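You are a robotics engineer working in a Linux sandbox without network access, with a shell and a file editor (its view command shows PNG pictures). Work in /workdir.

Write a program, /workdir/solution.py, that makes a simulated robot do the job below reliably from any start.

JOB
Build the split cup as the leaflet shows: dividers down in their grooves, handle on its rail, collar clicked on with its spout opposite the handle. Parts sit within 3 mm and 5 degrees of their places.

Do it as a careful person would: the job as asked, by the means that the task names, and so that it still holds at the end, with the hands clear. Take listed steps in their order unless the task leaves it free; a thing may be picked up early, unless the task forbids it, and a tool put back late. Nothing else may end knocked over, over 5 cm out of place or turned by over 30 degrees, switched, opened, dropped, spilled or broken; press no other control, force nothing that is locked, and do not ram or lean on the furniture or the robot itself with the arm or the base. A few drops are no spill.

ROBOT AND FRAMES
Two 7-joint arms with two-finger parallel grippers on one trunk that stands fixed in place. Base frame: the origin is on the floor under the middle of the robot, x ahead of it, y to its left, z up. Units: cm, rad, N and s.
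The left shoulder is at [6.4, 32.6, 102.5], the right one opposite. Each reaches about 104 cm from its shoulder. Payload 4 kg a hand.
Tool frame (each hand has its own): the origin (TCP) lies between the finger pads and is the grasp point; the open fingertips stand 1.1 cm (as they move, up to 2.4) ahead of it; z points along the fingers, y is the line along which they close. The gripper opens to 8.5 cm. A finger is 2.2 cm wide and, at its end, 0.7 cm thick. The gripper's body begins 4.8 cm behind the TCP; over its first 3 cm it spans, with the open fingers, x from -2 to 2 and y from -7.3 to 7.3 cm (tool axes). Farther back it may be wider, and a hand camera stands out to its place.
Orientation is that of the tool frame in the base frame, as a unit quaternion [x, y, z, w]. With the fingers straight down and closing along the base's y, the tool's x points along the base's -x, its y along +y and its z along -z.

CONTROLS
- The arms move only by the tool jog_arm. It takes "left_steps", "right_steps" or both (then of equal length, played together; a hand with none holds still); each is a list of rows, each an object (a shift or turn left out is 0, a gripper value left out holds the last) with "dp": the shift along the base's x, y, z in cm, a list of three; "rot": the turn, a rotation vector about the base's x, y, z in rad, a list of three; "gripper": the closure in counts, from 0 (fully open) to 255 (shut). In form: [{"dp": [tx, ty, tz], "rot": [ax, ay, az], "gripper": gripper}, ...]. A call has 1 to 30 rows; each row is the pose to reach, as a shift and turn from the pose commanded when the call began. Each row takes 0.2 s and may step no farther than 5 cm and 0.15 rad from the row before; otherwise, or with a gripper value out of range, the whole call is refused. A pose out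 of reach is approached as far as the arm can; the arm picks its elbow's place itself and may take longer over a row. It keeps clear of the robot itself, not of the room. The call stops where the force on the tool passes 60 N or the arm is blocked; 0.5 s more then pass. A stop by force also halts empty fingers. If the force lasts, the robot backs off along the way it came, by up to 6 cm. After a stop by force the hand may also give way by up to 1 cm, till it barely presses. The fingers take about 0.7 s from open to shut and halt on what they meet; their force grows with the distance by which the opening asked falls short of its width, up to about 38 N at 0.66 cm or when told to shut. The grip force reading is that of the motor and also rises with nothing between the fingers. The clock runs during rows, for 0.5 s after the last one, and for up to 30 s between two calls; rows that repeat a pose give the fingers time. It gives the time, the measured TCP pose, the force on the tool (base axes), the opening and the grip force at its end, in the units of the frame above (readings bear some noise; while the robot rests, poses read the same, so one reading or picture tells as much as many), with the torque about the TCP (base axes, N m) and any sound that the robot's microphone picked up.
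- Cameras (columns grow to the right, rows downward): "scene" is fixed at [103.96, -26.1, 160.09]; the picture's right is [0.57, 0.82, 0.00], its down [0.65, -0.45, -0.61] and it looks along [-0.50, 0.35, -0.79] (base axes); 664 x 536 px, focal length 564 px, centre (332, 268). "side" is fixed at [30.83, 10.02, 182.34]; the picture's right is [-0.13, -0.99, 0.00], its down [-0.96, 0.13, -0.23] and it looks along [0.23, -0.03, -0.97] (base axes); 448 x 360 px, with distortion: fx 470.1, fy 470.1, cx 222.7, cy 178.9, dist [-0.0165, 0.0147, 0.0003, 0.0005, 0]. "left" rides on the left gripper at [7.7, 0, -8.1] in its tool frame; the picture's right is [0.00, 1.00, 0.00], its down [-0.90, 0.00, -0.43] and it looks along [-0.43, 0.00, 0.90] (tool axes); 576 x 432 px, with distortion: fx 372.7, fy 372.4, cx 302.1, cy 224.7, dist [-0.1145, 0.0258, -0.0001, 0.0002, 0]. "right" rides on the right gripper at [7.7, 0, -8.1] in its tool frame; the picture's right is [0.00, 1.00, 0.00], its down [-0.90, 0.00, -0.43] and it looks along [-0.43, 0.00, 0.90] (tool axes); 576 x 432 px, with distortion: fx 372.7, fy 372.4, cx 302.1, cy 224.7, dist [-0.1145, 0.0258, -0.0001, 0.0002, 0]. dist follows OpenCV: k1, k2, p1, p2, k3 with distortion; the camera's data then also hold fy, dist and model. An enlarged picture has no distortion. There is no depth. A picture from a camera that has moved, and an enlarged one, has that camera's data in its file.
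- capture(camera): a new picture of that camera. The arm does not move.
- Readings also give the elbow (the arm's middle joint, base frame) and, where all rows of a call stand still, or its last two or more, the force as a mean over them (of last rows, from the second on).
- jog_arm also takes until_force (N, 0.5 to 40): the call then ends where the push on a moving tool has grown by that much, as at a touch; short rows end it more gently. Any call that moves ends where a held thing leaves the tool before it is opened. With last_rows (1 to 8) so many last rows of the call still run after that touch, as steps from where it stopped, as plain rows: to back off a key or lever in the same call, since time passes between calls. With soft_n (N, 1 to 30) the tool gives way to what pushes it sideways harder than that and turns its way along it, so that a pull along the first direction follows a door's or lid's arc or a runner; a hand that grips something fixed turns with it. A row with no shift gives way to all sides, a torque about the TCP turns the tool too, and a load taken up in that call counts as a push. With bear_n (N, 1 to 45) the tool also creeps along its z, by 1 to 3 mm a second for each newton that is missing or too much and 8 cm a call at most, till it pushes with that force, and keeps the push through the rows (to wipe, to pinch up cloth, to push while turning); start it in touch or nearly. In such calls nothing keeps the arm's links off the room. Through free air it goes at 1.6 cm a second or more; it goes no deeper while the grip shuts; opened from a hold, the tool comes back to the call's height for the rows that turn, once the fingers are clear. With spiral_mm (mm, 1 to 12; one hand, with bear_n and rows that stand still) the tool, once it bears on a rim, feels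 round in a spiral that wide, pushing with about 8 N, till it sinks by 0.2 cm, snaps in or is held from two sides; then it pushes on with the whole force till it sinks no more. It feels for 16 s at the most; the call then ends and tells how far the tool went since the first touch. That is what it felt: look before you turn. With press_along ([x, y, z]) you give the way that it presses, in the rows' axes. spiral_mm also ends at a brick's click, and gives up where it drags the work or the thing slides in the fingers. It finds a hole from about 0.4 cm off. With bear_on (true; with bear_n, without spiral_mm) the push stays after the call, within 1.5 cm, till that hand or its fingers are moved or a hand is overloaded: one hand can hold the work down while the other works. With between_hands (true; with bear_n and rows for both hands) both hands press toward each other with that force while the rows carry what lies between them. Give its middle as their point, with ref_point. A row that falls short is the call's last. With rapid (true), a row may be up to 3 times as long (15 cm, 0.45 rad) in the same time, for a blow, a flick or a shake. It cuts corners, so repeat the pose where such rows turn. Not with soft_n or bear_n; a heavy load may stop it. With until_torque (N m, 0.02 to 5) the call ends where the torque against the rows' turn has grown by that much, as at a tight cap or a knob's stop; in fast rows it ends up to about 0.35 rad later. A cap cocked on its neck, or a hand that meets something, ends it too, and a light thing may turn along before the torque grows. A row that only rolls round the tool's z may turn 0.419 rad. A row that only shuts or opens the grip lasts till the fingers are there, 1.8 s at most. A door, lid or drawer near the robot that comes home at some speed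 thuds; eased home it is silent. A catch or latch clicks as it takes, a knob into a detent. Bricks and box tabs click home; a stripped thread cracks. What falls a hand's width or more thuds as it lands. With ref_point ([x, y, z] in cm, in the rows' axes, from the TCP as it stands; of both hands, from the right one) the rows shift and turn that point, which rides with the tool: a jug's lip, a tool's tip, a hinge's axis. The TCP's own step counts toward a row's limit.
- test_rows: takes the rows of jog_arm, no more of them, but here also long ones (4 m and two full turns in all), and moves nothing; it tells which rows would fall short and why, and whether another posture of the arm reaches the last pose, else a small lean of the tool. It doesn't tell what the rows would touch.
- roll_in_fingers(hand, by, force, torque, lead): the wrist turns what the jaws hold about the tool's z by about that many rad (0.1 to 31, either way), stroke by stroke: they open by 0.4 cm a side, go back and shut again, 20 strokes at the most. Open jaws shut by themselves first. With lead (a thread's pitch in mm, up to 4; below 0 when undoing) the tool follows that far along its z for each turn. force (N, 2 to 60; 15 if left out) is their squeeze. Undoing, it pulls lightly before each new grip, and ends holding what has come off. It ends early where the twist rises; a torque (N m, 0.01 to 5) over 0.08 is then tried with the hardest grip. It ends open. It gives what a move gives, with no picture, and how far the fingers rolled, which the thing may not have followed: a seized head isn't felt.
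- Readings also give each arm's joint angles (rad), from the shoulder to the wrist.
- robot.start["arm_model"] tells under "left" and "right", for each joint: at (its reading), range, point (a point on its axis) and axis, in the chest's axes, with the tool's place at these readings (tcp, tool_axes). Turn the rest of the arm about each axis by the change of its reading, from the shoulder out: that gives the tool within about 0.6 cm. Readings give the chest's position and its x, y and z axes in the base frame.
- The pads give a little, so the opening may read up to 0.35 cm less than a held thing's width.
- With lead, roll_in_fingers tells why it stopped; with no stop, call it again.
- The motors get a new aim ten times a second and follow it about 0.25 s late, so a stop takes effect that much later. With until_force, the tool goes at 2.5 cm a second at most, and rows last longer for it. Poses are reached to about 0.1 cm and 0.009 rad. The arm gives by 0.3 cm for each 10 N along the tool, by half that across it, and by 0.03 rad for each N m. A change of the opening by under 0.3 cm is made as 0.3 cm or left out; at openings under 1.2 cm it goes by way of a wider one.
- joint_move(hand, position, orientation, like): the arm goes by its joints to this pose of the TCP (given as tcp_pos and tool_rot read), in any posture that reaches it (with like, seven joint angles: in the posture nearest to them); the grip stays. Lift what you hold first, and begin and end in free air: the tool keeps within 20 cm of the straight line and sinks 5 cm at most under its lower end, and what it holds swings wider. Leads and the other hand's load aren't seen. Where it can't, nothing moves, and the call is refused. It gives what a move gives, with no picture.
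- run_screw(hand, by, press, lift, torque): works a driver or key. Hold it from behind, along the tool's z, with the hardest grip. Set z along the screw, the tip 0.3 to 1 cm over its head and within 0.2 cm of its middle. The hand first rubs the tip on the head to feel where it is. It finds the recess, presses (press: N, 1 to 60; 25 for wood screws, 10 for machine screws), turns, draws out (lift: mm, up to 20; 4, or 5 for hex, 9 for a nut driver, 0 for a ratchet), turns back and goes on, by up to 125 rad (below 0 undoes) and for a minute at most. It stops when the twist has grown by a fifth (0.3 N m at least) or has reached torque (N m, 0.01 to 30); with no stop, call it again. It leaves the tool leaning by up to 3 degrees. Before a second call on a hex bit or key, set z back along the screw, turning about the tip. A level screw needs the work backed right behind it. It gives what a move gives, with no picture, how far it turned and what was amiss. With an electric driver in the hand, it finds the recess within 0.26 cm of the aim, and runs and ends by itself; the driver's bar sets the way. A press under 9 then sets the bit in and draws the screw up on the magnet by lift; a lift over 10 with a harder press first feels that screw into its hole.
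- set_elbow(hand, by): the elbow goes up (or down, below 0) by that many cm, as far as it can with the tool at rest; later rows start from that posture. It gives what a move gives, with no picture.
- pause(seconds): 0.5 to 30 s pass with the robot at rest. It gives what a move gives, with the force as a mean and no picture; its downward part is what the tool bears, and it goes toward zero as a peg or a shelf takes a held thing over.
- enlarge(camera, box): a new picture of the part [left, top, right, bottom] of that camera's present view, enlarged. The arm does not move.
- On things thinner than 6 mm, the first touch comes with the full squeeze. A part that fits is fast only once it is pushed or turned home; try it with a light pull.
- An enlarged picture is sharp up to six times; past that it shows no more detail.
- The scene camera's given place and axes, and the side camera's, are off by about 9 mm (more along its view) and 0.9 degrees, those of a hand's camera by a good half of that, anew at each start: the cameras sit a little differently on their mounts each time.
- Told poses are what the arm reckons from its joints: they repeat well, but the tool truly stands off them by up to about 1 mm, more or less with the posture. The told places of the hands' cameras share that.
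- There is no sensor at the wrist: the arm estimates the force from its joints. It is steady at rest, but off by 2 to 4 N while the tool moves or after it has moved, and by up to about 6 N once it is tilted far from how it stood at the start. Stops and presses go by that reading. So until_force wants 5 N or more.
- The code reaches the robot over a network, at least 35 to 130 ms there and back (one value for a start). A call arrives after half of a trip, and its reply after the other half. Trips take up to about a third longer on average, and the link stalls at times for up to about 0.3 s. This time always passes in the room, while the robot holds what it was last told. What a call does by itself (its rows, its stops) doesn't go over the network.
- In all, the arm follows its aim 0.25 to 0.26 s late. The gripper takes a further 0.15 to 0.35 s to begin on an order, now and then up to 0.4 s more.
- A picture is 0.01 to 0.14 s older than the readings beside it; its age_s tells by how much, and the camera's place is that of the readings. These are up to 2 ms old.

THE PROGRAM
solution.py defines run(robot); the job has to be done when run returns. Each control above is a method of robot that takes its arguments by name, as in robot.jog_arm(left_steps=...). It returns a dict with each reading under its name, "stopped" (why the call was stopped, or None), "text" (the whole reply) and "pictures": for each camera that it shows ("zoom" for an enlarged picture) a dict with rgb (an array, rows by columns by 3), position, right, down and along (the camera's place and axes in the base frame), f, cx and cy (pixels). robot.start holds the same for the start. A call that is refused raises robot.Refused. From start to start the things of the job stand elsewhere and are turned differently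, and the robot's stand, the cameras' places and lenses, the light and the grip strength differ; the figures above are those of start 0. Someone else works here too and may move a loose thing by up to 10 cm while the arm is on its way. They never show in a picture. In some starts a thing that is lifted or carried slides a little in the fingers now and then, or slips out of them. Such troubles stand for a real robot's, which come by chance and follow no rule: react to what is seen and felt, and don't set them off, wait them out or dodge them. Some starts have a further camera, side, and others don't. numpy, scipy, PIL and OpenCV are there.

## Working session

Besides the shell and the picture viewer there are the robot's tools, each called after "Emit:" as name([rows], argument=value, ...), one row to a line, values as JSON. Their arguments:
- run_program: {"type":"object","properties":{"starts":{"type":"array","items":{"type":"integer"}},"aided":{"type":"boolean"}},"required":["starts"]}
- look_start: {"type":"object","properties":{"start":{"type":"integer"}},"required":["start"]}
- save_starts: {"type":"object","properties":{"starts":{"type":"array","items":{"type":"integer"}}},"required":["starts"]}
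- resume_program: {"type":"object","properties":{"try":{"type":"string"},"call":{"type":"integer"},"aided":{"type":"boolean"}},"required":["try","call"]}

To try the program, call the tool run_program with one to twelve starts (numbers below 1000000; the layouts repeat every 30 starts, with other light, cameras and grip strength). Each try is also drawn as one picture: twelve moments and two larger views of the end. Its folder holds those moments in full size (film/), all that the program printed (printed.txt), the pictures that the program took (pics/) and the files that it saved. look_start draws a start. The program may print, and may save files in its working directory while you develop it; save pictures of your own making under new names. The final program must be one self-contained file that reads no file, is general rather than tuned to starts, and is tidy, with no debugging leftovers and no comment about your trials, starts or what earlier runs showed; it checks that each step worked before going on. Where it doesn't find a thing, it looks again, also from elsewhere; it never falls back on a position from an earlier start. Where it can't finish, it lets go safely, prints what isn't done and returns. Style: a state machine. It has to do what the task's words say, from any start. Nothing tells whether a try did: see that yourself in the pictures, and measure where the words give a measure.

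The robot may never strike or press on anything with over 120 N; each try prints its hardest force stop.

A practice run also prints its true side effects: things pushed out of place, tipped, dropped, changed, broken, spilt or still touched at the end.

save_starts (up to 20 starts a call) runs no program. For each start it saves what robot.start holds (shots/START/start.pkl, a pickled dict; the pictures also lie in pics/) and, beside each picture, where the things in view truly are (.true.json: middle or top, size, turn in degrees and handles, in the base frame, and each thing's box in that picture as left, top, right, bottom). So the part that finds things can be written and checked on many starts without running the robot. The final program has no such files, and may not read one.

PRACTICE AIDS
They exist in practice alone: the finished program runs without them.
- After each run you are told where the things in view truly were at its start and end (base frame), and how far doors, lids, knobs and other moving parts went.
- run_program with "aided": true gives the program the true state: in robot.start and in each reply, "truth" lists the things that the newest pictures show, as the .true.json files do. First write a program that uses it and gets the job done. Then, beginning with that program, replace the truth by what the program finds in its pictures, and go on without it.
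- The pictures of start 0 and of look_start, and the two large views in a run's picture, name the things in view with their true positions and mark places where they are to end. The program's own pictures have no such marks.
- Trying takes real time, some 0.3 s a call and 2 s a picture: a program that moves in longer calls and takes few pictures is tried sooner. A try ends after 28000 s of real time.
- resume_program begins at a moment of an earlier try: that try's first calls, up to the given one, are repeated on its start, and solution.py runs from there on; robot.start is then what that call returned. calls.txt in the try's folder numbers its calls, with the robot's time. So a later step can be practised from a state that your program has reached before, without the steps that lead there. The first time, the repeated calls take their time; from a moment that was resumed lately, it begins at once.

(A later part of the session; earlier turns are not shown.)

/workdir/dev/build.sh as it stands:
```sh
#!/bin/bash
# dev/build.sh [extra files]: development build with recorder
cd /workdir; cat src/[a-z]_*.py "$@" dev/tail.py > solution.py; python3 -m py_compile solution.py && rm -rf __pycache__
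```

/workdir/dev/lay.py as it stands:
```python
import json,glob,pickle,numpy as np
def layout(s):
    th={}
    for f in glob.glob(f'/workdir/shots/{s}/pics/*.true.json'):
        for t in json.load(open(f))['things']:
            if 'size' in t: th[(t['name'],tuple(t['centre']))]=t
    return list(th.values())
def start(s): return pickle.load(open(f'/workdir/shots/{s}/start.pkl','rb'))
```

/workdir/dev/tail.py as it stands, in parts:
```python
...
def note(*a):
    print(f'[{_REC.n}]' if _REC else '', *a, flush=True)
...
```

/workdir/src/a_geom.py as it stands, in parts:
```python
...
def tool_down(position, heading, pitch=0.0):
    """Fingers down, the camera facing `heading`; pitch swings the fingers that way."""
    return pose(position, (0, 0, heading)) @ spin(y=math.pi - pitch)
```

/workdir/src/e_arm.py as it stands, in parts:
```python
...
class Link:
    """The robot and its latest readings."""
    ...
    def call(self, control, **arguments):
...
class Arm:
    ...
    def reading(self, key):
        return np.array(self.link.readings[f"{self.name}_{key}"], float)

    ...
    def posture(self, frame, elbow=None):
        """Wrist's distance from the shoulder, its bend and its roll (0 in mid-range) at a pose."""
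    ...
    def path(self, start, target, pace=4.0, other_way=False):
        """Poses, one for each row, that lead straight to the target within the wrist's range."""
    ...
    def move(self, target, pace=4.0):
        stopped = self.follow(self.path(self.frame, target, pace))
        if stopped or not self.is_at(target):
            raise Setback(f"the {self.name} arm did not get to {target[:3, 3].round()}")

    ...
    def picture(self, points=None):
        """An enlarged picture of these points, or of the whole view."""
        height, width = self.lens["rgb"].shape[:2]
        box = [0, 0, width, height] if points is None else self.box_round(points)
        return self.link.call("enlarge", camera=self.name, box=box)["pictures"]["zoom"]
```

```bash
cd /workdir && python3 - <<'E'
import sys; sys.path.insert(0,'dev')
from lay import *
for s in range(30):
    L={}
    for t in layout(s): L.setdefault(t['name'],[]).append(t)
    def f(n):
        if n not in L: return '-'
        t=L[n][0]; return f"({t['centre'][0]:.0f},{t['centre'][1]:.0f};{t['yaw']:.0f}{'/%d'%t['tilt'] if t['tilt'] else ''})"
    st=start(s)
    print(s,'cup',f('white split cup'),'stand',f('divider stand'),'board',f('cup parts board'),'hand',f('purple cup handle'),'col',f('grey spout collar'),'leaf',f('split cup leaflet'), 'side' in st['pictures'], np.round(st['chest position']))
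E
```

```text
0 cup (65,11;-109) stand (61,37;-90) board (60,-12;-89) hand (56,-17;-80) col (67,-20;-25/9) leaf - True [ -0.  -0. 102.]
1 cup (62,8;125) stand (61,32;-87) board (61,-17;-89) hand (68,-7;-40) col (63,-26;71) leaf (82,7;-90) True [  0.  -0. 102.]
2 cup (71,17;-87) stand (66,42;-87) board - hand (58,5;-134) col (70,-14;-88) leaf - True [ -0.   0. 102.]
3 cup (68,-5;143) stand (65,21;-91) board (66,-27;-94) hand (62,-19;23) col (70,-37;134) leaf - True [ -0.  -0. 102.]
4 cup (64,11;-29) stand (60,34;-86) board (60,-10;-89) hand (60,-5;141) col (64,-20;73) leaf - True [ -0.   0. 102.]
5 cup (75,18;-112) stand - board (72,-6;-90) hand (74,4;-171) col (75,-18;-154/10) leaf - True [ -0.  -0. 102.]
6 cup (64,14;-92) stand (62,34;-90) board - hand (60,0;-13) col (64,-13;3) leaf - True [ -0.   0. 102.]
7 cup (67,0;21) stand - board (67,-21;-91) hand (73,-31;93) col (64,-30;-85) leaf - True [  0.   0. 102.]
8 cup (68,11;1) stand (66,32;-92) board - hand (66,-5;86) col (67,-27;-149) leaf - True [  0.   0. 102.]
9 cup (63,-4;-92) stand (61,17;-92) board (61,-25;-89) hand (56,-17;-166) col (60,-33;82) leaf - True [  0.   0. 102.]
10 cup (60,-6;180) stand (56,19;-91) board (56,-26;-93) hand (48,-26;-114) col (61,-38;-173/10) leaf (78,-3;-90) True [  0.   0. 102.]
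11 cup (66,9;59) stand (65,34;-88) board (67,-16;-90) hand (62,-8;-15) col (68,-23;-32) leaf - True [  0.  -0. 102.]
12 cup (69,-1;142) stand - board (67,-25;-91) hand (70,-43;8/90) col (70,-29;177) leaf - True [ -0.   0. 102.]
13 cup (70,-0;-97) stand (66,26;-90) board (67,-20;-90) hand (59,-9;-98) col (63,-26;-175) leaf - True [  0.   0. 102.]
14 cup (59,9;-62) stand (56,33;-89) board (56,-13;-90) hand (60,-14;140) col (51,-26;88/9) leaf (78,7;-90) True [  0.  -0. 102.]
15 cup (64,16;9) stand (61,40;-94) board (62,-6;-91) hand (54,4;-53) col (59,-14;-54) leaf - True [ -0.  -0. 102.]
16 cup (62,3;-54) stand (61,25;-95) board (62,-20;-90) hand (67,-12;171) col (59,-33;63/12) leaf - True [ -0.   0. 102.]
17 cup (69,8;139) stand (66,33;-91) board (66,-17;-90) hand (63,-14;-157) col (60,-24;169) leaf - True [ -0.  -0. 102.]
18 cup (56,-3;145) stand (56,21;-84) board (57,-26;-90) hand (49,-29;26) col (65,-31;-1) leaf (78,-3;-90) True [  0.  -0. 102.]
19 cup (63,3;-82) stand - board (60,-20;-92) hand (69,-5;-34/90) col (65,-32;-45/7) leaf - True [ -0.  -0. 102.]
20 cup (61,8;-179) stand (60,32;-88) board (62,-16;-90) hand (54,-7;146) col (56,-26;107/9) leaf - True [  0.  -0. 102.]
21 cup (71,5;-123) stand - board (71,-17;-85) hand (64,-7;-118) col (73,-24;-90) leaf - True [ -0.   0. 102.]
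22 cup (68,17;-27) stand (67,40;-89) board (67,-6;-90) hand (72,2;35) col (59,-5;-84) leaf - True [ -0.  -0. 102.]
23 cup (63,13;-87) stand (61,33;-87) board (61,-7;-90) hand (53,-3;44) col (60,-14;-150) leaf - True [  0.   0. 102.]
24 cup (57,4;-104) stand (56,25;-87) board (57,-20;-90) hand (64,-14;-126) col (50,-12;102/8) leaf (78,2;-90) True [  0.  -0. 102.]
25 cup (64,16;37) stand (61,40;-84) board (62,-10;-89) hand (58,2;166) col (55,-16;164) leaf - True [  0.  -0. 102.]
26 cup (70,4;103) stand - board (67,-20;-90) hand (70,-11;164) col (61,-22;1) leaf - True [ -0.   0. 102.]
27 cup (61,17;-179) stand (55,37;-91) board (56,-8;-87) hand (56,-1;-151) col (60,-15;-80) leaf (78,17;-90) True [  0.  -0. 102.]
28 cup (67,16;173) stand (66,39;-86) board (65,-6;-87) hand (71,3;159) col (68,-18;-170) leaf - True [ -0.  -0. 102.]
29 cup (72,4;-78) stand - board - hand (63,-20;76) col (72,-33;-164/10) leaf - True [  0.   0. 102.]
```

```bash
cd /workdir && cat dev/mont.py && python3 dev/mont.py /tmp/m.png 3 0.8 $(for s in 1 3 5 12 19 21 22 28 29; do echo shots/$s/pics/000_scene.png; done)
```

```text
import sys
from PIL import Image, ImageDraw
def mont(files,out,cols=2,scale=1.0,label=True):
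    ims=[Image.open(f).convert('RGB') for f in files]
    w=int(max(i.width for i in ims)*scale); h=int(max(i.height for i in ims)*scale)
    rows=(len(ims)+cols-1)//cols
    W=Image.new('RGB',(cols*w,rows*h))
    for k,i in enumerate(ims):
        i=i.resize((int(i.width*scale),int(i.height*scale)),Image.LANCZOS)
        if label: ImageDraw.Draw(i).text((3,3),'/'.join(files[k].split('/')[-3:]),fill=(255,255,0))
        W.paste(i,((k%cols)*w,(k//cols)*h))
    W.save(out)
if __name__=='__main__':
    mont(sys.argv[4:],sys.argv[1],int(sys.argv[2]),float(sys.argv[3]))
```

View /tmp/m.png

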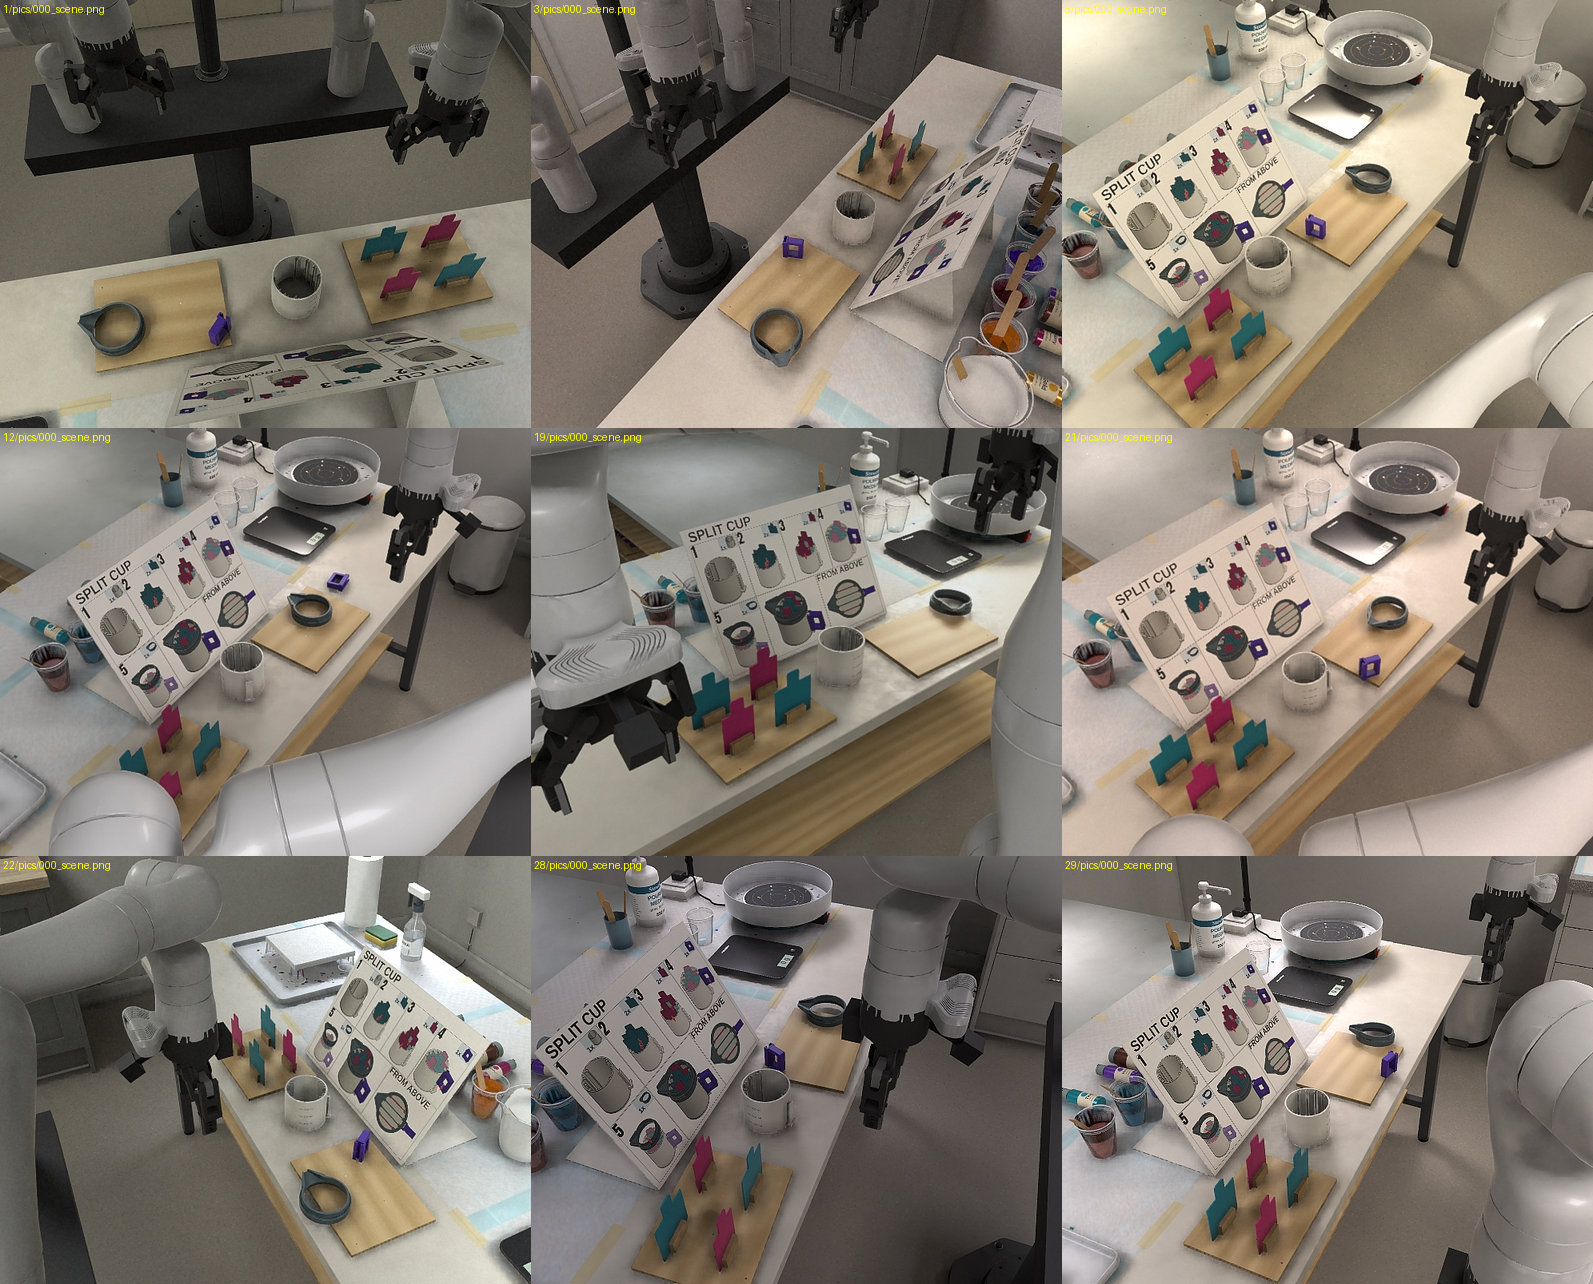

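```bash
cd /workdir && python3 - <<'E'
import sys; sys.path.insert(0,'dev')
from lay import *
for s in range(30):
    st=start(s)
    print(s,np.round(st['left_tcp_pos']),np.round(st['left_tool_rot'],1),np.round(st['left_joint angles'],1),np.round(st['right_tcp_pos']),np.round(st['right_tool_rot'],1),np.round(st['right_joint angles'],1), st['pictures']['left']['rgb'].shape, st['pictures']['left']['f'],st['pictures']['right']['f'])
E
cat > dev/x_survey.py <<'E'
def run(robot):
    link = Link(robot)
    arms = [Arm(link, n) for n in ("left", "right")]
    for arm in arms:
        link.call("joint_move", hand=arm.name, position=[40, 24 * arm.side, 110], orientation=[0, 1, 0, 0],
                  like=[0.2 * arm.side, 0.3, -0.2, 1.4, 0.1, 1.45, 2.6])
        note(arm.name, arm.reading("joint angles"), arm.reading("elbow"))
    for arm in arms:
        for x, y, z, h in ((42, 1, 112, 0), (48, 14, 108, 0), (42, 27, 112, 12)):
            arm.move(tool_down((x, y * arm.side, z), rad(h) * arm.side, rad(15)))
            note(arm.name, arm.reading("joint angles"), arm.reading("elbow"), np.array(arm.posture(arm.frame)))
            arm.picture()
E
dev/build.sh dev/x_survey.py
```

```text
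0 [ 46.  29. 110.] [0. 1. 0. 0.] [ 2.3 -0.6  1.5  1.5  0.6  1.7  2.4] [ 45.  -8. 112.] [0. 1. 0. 0.] [ 0.4  0.4 -0.3  1.2  0.1  1.6  2.5] (432, 576, 3) 372.7 372.7
1 [ 54.  30. 103.] [0. 1. 0. 0.] [-0.5  0.6 -1.   1.4  0.5  1.4  2.7] [ 43. -15. 111.] [0. 1. 0. 0.] [ 0.   0.3 -0.6  1.4  0.2  1.5  2.5] (432, 576, 3) 372.7 372.7
2 [ 48.  40. 110.] [-0.  1.  0. -0.] [ 0.6  0.4  1.2  1.4 -0.4  1.6 -2.5] [ 48. -56. 109.] [ 0.  1. -0.  0.] [-0.1  0.4  0.7  1.2 -0.3  1.6 -2.4] (432, 576, 3) 372.7 372.7
3 [ 50.  21. 106.] [0. 1. 0. 0.] [-0.2  0.4 -0.7  1.4  0.3  1.4  2.6] [ 47. -28. 106.] [0. 1. 0. 0.] [-0.7  0.6 -1.4  1.5  0.6  1.5  2.5] (432, 576, 3) 372.7 372.7
4 [ 43.  33. 113.] [0. 1. 0. 0.] [ 0.9  0.2  1.1  1.5 -0.2  1.6 -2.9] [ 44. -13. 107.] [-0.  1.  0.  0.] [ 0.   0.4 -0.7  1.4  0.2  1.5  2.4] (432, 576, 3) 372.7 372.7
5 [ 32.  73. 105.] [-0.  1.  0. -0.] [-0.8  0.4  0.2  1.4 -0.1  1.4 -2.1] [ 45.  -8. 110.] [ 0.  1.  0. -0.] [ 0.4  0.4 -0.3  1.2  0.1  1.6  2.5] (432, 576, 3) 372.7 372.7
6 [ 44.  32. 109.] [0. 1. 0. 0.] [ 1.   0.3  1.4  1.5 -0.3  1.5 -2.8] [ 47. -57. 103.] [0. 1. 0. 0.] [-0.1  0.4  0.6  1.4 -0.3  1.4 -2.4] (432, 576, 3) 372.7 372.7
7 [ 31.  57. 109.] [0. 1. 0. 0.] [-0.7  0.1  0.1  1.6 -0.   1.4 -2.4] [ 41. -21. 111.] [0. 1. 0. 0.] [-0.3  0.2 -0.7  1.5  0.1  1.5  2.7] (432, 576, 3) 372.7 372.7
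8 [ 40.  24. 112.] [-0.  1.  0.  0.] [ 2.3 -0.5  1.3  1.6  0.5  1.7  2.2] [ 45. -60. 108.] [ 0.  1. -0.  0.] [-0.3  0.4  0.6  1.3 -0.2  1.5 -2.3] (432, 576, 3) 372.7 372.7
9 [ 44.  14. 113.] [0. 1. 0. 0.] [ 0.1  0.3 -0.6  1.3  0.2  1.6  2.5] [ 47. -27. 103.] [0. 1. 0. 0.] [-0.6  0.6 -1.3  1.6  0.6  1.4  2.5] (432, 576, 3) 372.7 372.7
10 [ 44.  13. 110.] [0. 1. 0. 0.] [ 0.1  0.3 -0.6  1.3  0.2  1.5  2.5] [ 43. -18. 106.] [0. 1. 0. 0.] [-0.2  0.3 -0.9  1.5  0.2  1.4  2.5] (432, 576, 3) 372.7 372.7
11 [ 39.  24. 111.] [0. 1. 0. 0.] [ 2.3 -0.6  1.3  1.6  0.6  1.7  2.2] [ 44. -13. 113.] [0. 1. 0. 0.] [ 0.2  0.3 -0.5  1.2  0.1  1.6  2.5] (432, 576, 3) 372.7 372.7
12 [ 31.  57. 108.] [0. 1. 0. 0.] [-0.7  0.1  0.   1.6 -0.   1.4 -2.4] [ 43. -16. 110.] [0. 1. 0. 0.] [ 0.   0.3 -0.6  1.4  0.2  1.5  2.6] (432, 576, 3) 372.7 372.7
13 [ 47.  27. 107.] [ 0.  1.  0. -0.] [-0.7  0.7 -1.5  1.4  0.7  1.6  2.4] [ 42. -19. 107.] [-0.  1.  0. -0.] [-0.3  0.3 -1.   1.6  0.3  1.4  2.5] (432, 576, 3) 372.7 372.7
14 [ 43.  34. 108.] [-0.  1.  0.  0.] [-1.   0.6 -1.6  1.6  0.6  1.6  2.5] [ 45.  -8. 108.] [0. 1. 0. 0.] [ 0.3  0.4 -0.4  1.3  0.1  1.5  2.5] (432, 576, 3) 372.7 372.7
15 [ 45.  31. 108.] [0. 1. 0. 0.] [-0.8  0.4 -1.3  1.5  0.4  1.5  2.6] [ 45.  -8. 104.] [0. 1. 0. 0.] [ 0.4  0.4 -0.3  1.4  0.1  1.4  2.5] (432, 576, 3) 372.7 372.7
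16 [ 41.  21. 112.] [0. 1. 0. 0.] [ 0.2  0.1 -0.2  1.5  0.   1.5  2.8] [ 44. -15. 108.] [-0.  1. -0.  0.] [ 0.   0.3 -0.6  1.4  0.2  1.5  2.5] (432, 576, 3) 372.7 372.7
17 [ 44.  32. 107.] [ 0.  1. -0.  0.] [ 2.2 -0.7  1.3  1.6  0.7  1.7  2.3] [ 44. -13. 107.] [ 0.  1.  0. -0.] [ 0.   0.4 -0.7  1.4  0.2  1.4  2.4] (432, 576, 3) 372.7 372.7
18 [ 49.  23. 107.] [0. 1. 0. 0.] [-0.   0.3 -0.4  1.4  0.1  1.4  2.8] [ 49. -24. 103.] [0. 1. 0. 0.] [-0.5  0.5 -1.1  1.5  0.5  1.4  2.5] (432, 576, 3) 372.7 372.7
19 [ 30.  58. 111.] [0. 1. 0. 0.] [-0.8  0.1 -0.   1.6  0.   1.5 -2.3] [ 44. -12. 111.] [0. 1. 0. 0.] [ 0.2  0.3 -0.4  1.3  0.1  1.6  2.5] (432, 576, 3) 372.7 372.7
20 [ 46.  29. 105.] [0. 1. 0. 0.] [ 2.3 -0.7  1.5  1.6  0.7  1.6  2.3] [ 43. -15. 105.] [0. 1. 0. 0.] [-0.1  0.3 -0.7  1.5  0.2  1.4  2.5] (432, 576, 3) 372.7 372.7
21 [ 29.  59. 109.] [0. 1. 0. 0.] [-0.8  0.1  0.   1.6 -0.   1.4 -2.3] [ 45. -11. 110.] [0. 1. 0. 0.] [ 0.2  0.3 -0.4  1.3  0.1  1.5  2.5] (432, 576, 3) 372.7 372.7
22 [ 48.  43. 103.] [ 0.  1.  0. -0.] [ 0.2  0.3  0.6  1.6 -0.2  1.3 -2.7] [ 37.  -5. 110.] [-0.  1.  0.  0.] [ 0.7  0.3 -0.   1.4  0.   1.5  2.4] (432, 576, 3) 372.7 372.7
23 [ 44.  32. 113.] [0. 1. 0. 0.] [-0.8  0.4 -1.2  1.4  0.4  1.6  2.7] [ 45. -10. 104.] [0. 1. 0. 0.] [ 0.2  0.4 -0.5  1.4  0.2  1.4  2.4] (432, 576, 3) 372.7 372.7
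24 [ 45.  30. 109.] [0. 1. 0. 0.] [ 1.   0.4  1.4  1.5 -0.4  1.5 -2.8] [ 44. -12. 104.] [0. 1. 0. 0.] [ 0.2  0.4 -0.5  1.5  0.2  1.3  2.5] (432, 576, 3) 372.7 372.7
25 [ 43.  33. 112.] [0. 1. 0. 0.] [-0.9  0.4 -1.4  1.5  0.4  1.6  2.7] [ 45.  -8. 109.] [ 0.  1.  0. -0.] [ 0.3  0.4 -0.4  1.3  0.1  1.5  2.5] (432, 576, 3) 372.7 372.7
26 [ 39.  24. 114.] [ 0.  1. -0.  0.] [ 2.2 -0.4  1.4  1.5  0.4  1.7  2.4] [ 44. -14. 106.] [ 0.  1.  0. -0.] [-0.   0.4 -0.7  1.5  0.2  1.4  2.5] (432, 576, 3) 372.7 372.7
27 [ 45.  30. 105.] [ 0.  1. -0.  0.] [ 2.2 -0.7  1.5  1.6  0.7  1.6  2.3] [ 45. -10. 107.] [0. 1. 0. 0.] [ 0.3  0.4 -0.4  1.4  0.2  1.4  2.5] (432, 576, 3) 372.7 372.7
28 [ 44.  32. 106.] [0. 1. 0. 0.] [-0.9  0.6 -1.5  1.6  0.6  1.5  2.5] [ 45. -10. 111.] [0. 1. 0. 0.] [ 0.3  0.4 -0.4  1.2  0.1  1.6  2.5] (432, 576, 3) 372.7 372.7
29 [ 30.  58. 111.] [ 0.  1. -0.  0.] [-0.9  0.1 -0.1  1.6  0.   1.5 -2.3] [ 44. -15. 111.] [ 0.  1. -0.  0.] [-0.1  0.3 -0.7  1.3  0.2  1.6  2.5] (432, 576, 3) 372.7 372.7
```

Emit:
run_program(starts=[30,35], aided=true)

```text
start 30: the program ran to its end; ended at 21 s after 14 calls; force stops 0; side effects: none; picture: runs/009_start30/film.png
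truly, at the start (base frame, cm): white split cup middle [65.1, 11.1, 80.2], turned -109.0 degrees; narrow pink divider middle [57.2, 42.4, 82.2], turned -90.0 degrees; wide teal divider middle [57.1, 30.8, 82.2], turned -90.0 degrees; wide teal divider middle [65.7, 42.4, 82.2], turned -90.0 degrees; narrow pink divider middle [65.6, 30.8, 82.2], turned -90.0 degrees; purple cup handle middle [55.7, -16.7, 79.4], turned -80.0 degrees; grey spout collar middle [67.2, -19.9, 78.2], turned -25.0 degrees; cup parts board middle [59.7, -12.1, 76.4], turned -89.0 degrees; divider stand middle [61.1, 36.6, 77.6], turned -90.0 degrees
truly, at the end (base frame, cm): white split cup middle [65.1, 11.1, 80.2], turned -109.0 degrees; narrow pink divider middle [57.2, 42.4, 82.2], turned -90.0 degrees; wide teal divider middle [57.1, 30.8, 82.2], turned -90.0 degrees; wide teal divider middle [65.7, 42.4, 82.2], turned -90.0 degrees; narrow pink divider middle [65.6, 30.8, 82.2], turned -90.0 degrees; purple cup handle middle [55.7, -16.7, 79.4], turned -80.0 degrees; grey spout collar middle [67.2, -19.9, 78.2], turned -25.0 degrees; divider stand middle [61.1, 36.6, 77.6], turned -90.0 degrees; cup parts board middle [59.7, -12.1, 76.4], turned -89.0 degrees
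[1] left [ 0.08  0.1  -0.2   1.58  0.02  1.46  2.86] [ 10.   33.2 144.4]
[2] right [-0.04  0.11 -0.33  1.58  0.03  1.46  2.85] [ 10.21 -33.69 144.31]
[3] left [ 0.56  0.29 -0.4   1.33  0.32  1.39  2.17] [ 16.41  27.19 142.8 ] [57.58  1.36  2.27]
[5] left [ 0.24  0.21 -0.33  1.56  0.23  1.17  2.51] [ 14.5   31.51 143.69] [52.26  1.15  2.59]
[7] left [ 0.04 -0.05 -0.2   1.71  0.1   1.25  2.67] [  3.72  33.58 144.51] [48.54  1.25  2.65]
[9] right [ 0.47  0.32 -0.56  1.32  0.39  1.42  2.12] [ 17.89 -27.69 142.5 ] [58.27  1.38 -2.25]
[11] right [ 0.1   0.22 -0.5   1.56  0.28  1.17  2.48] [ 15.   -32.7  143.62] [52.32  1.15 -2.58]
[13] right [-0.13 -0.04 -0.37  1.69  0.1   1.25  2.68] [  3.9  -33.29 144.5 ] [49.03  1.26 -2.63]
cpu 0

start 35: the program ran to its end; ended at 18 s after 14 calls; force stops 0; side effects: none; picture: runs/009_start35/film.png
truly, at the start (base frame, cm): white split cup middle [75.0, 18.4, 80.2], turned -112.0 degrees; narrow pink divider middle [67.7, 45.6, 82.2], turned -95.0 degrees; wide teal divider middle [66.8, 34.0, 82.2], turned -95.0 degrees; wide teal divider middle [76.2, 44.9, 82.2], turned -95.0 degrees; narrow pink divider middle [75.3, 33.4, 82.2], turned -95.0 degrees; purple cup handle middle [74.3, 3.9, 79.4], turned -171.0 degrees; grey spout collar middle [74.9, -17.7, 78.2], turned -154.0 degrees; cup parts board middle [72.2, -5.5, 76.4], turned -90.0 degrees
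truly, at the end (base frame, cm): white split cup middle [75.0, 18.4, 80.2], turned -112.0 degrees; narrow pink divider middle [67.7, 45.6, 82.2], turned -95.0 degrees; wide teal divider middle [66.8, 34.0, 82.2], turned -95.0 degrees; wide teal divider middle [76.2, 44.9, 82.2], turned -95.0 degrees; narrow pink divider middle [75.3, 33.4, 82.2], turned -95.0 degrees; purple cup handle middle [74.3, 3.9, 79.4], turned -171.0 degrees; grey spout collar middle [74.9, -17.7, 78.2], turned -154.0 degrees
[1] left [ 0.04  0.1  -0.24  1.58  0.03  1.46  2.85] [ 10.09  33.39 144.38]
[2] right [-0.07  0.11 -0.36  1.58  0.03  1.46  2.85] [ 10.31 -33.91 144.3 ]
[3] left [ 0.54  0.3  -0.44  1.33  0.34  1.39  2.16] [ 16.61  27.4  142.79] [58.33  1.37  2.28]
[5] left [ 0.21  0.22 -0.37  1.55  0.24  1.17  2.5 ] [ 14.8   31.69 143.61] [53.04  1.16  2.58]
[7] left [ 0.   -0.05 -0.24  1.7   0.1   1.25  2.67] [  3.72  33.6  144.48] [49.2   1.25  2.64]
[9] right [ 0.48  0.31 -0.54  1.32  0.38  1.41  2.12] [ 17.49 -27.68 142.58] [58.15  1.37 -2.25]
[11] right [ 0.13  0.23 -0.48  1.56  0.27  1.17  2.47] [ 15.09 -32.4  143.61] [52.51  1.15 -2.57]
[13] right [-0.1  -0.05 -0.34  1.7   0.1   1.25  2.68] [  3.71 -33.29 144.51] [48.89  1.26 -2.62]
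cpu 0
```

```bash
cd /workdir && ls runs/009_start30/pics/*.png && python3 dev/mont.py /tmp/m.png 3 1.0 runs/009_start30/pics/*zoom.png runs/009_start35/pics/*zoom.png
```

```text
runs/009_start30/pics/000_left.png
runs/009_start30/pics/000_right.png
runs/009_start30/pics/000_scene.png
runs/009_start30/pics/000_side.png
runs/009_start30/pics/006_zoom.png
runs/009_start30/pics/008_zoom.png
runs/009_start30/pics/010_zoom.png
runs/009_start30/pics/013_zoom.png
runs/009_start30/pics/015_zoom.png
runs/009_start30/pics/017_zoom.png
```

View /tmp/m.png

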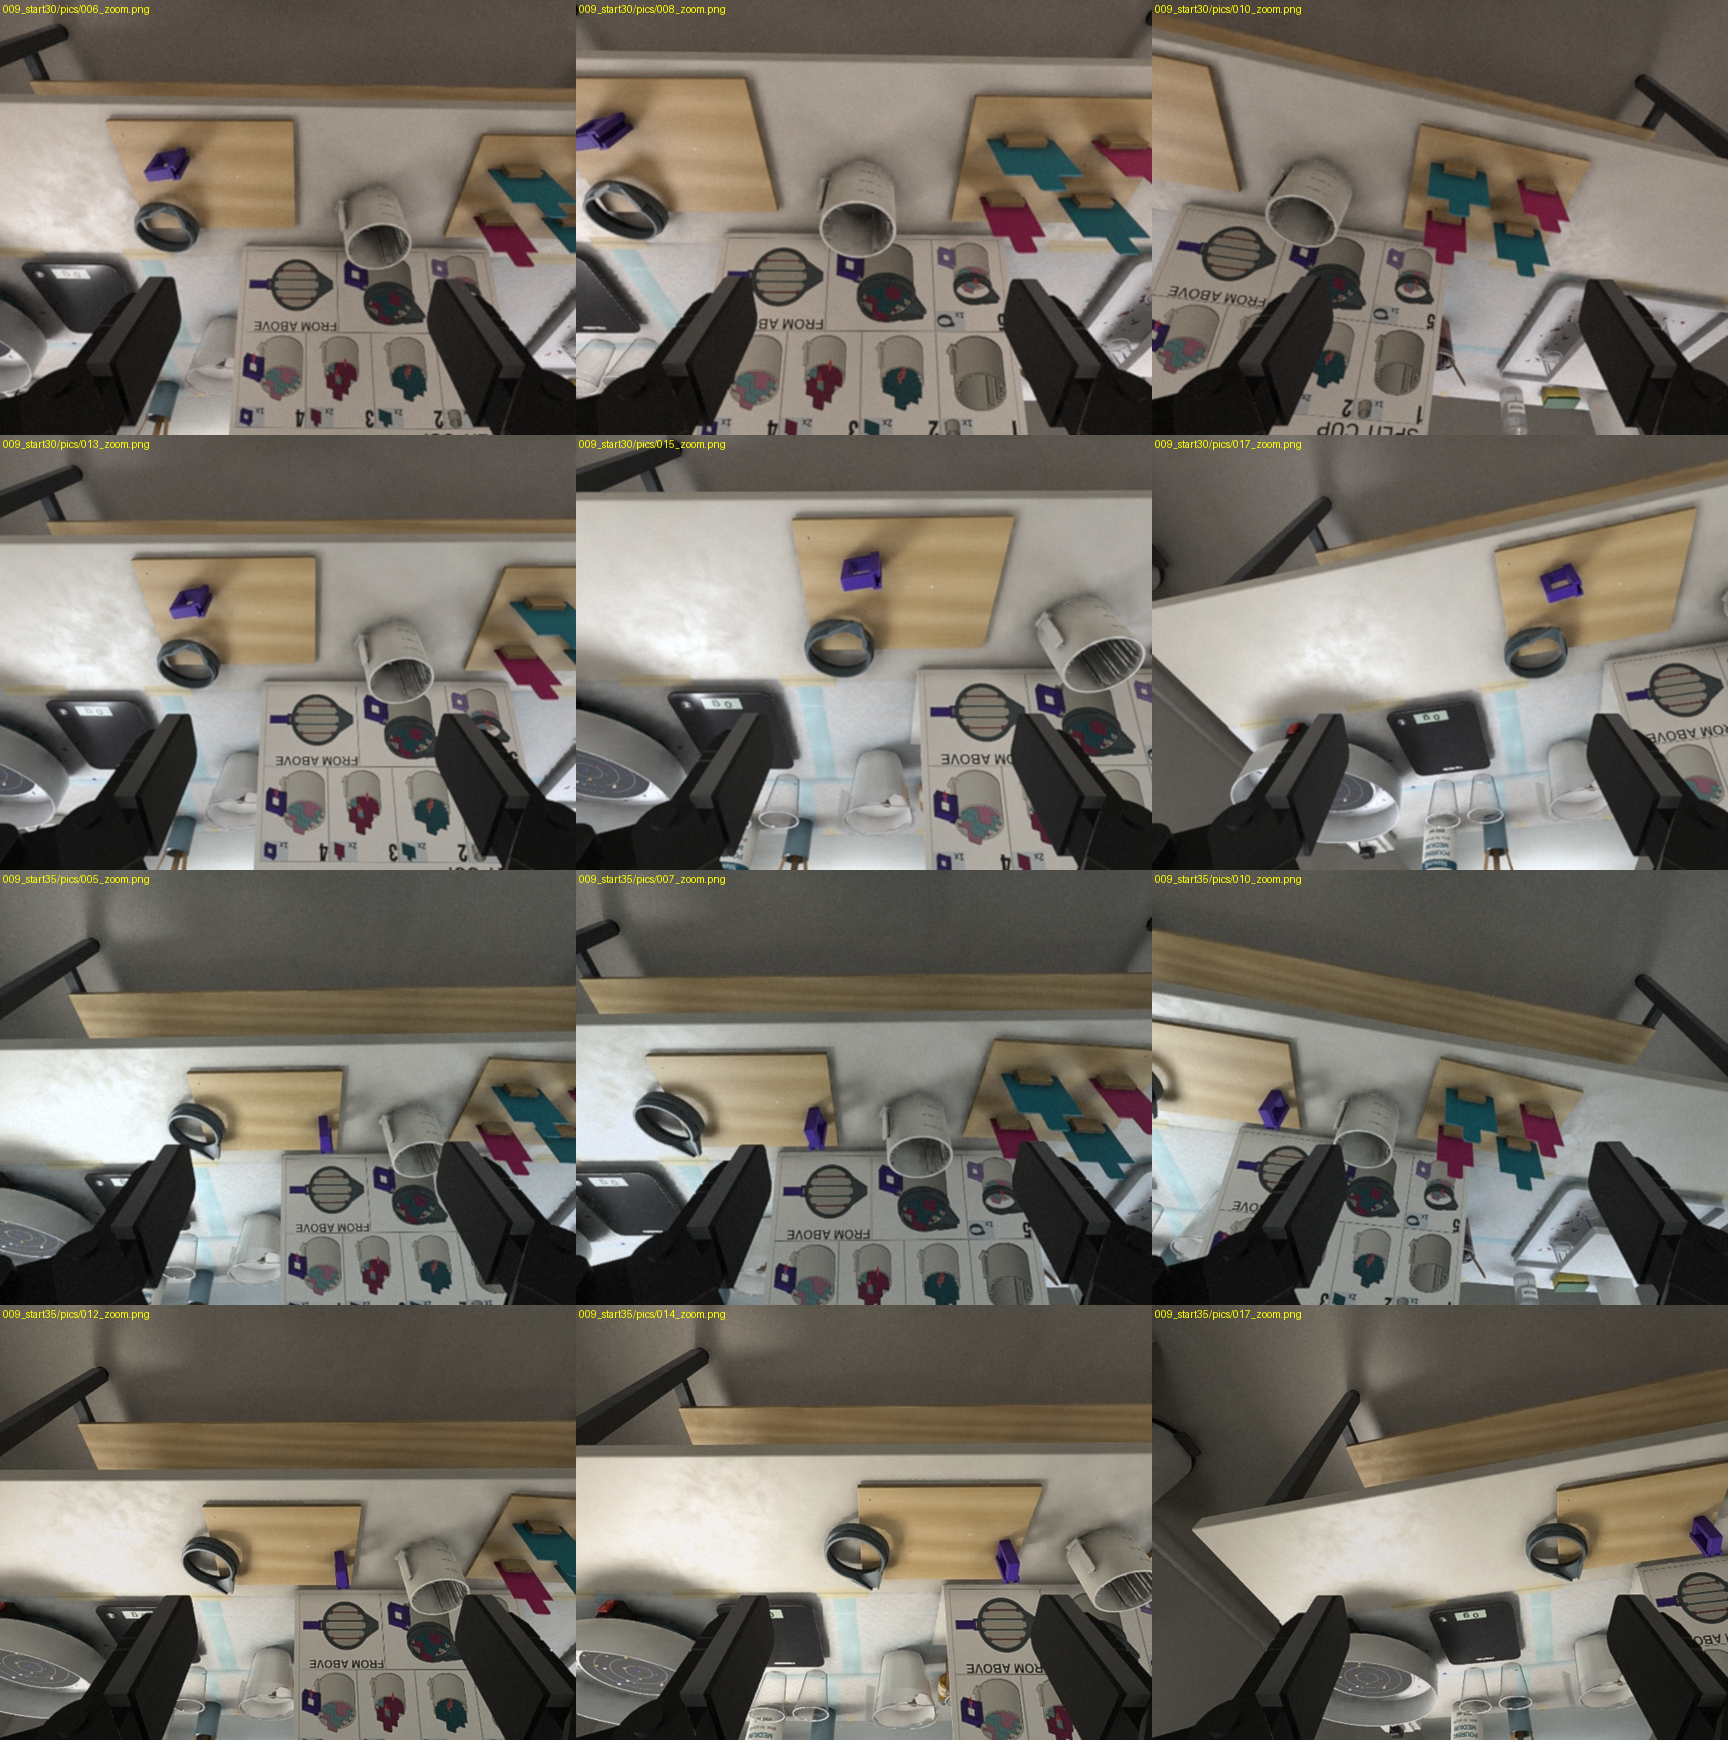

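```bash
cd /workdir && cat > dev/x_survey.py <<'E'
def run(robot):
    link = Link(robot)
    arms = [Arm(link, n) for n in ("left", "right")]
    for arm in arms:
        link.call("joint_move", hand=arm.name, position=[40, 24 * arm.side, 110], orientation=[0, 1, 0, 0],
                  like=[0.2 * arm.side, 0.3, -0.2, 1.4, 0.1, 1.45, 2.6])
    for arm in arms:
        for x, y, z, h in ((47, 0, 114, 0), (57, 14, 112, 0), (50, 30, 114, 15)):
            arm.move(tool_down((x, y * arm.side, z), rad(h) * arm.side, rad(13)))
            arm.picture()
E
dev/build.sh dev/x_survey.py
```

```text
(no output)
```

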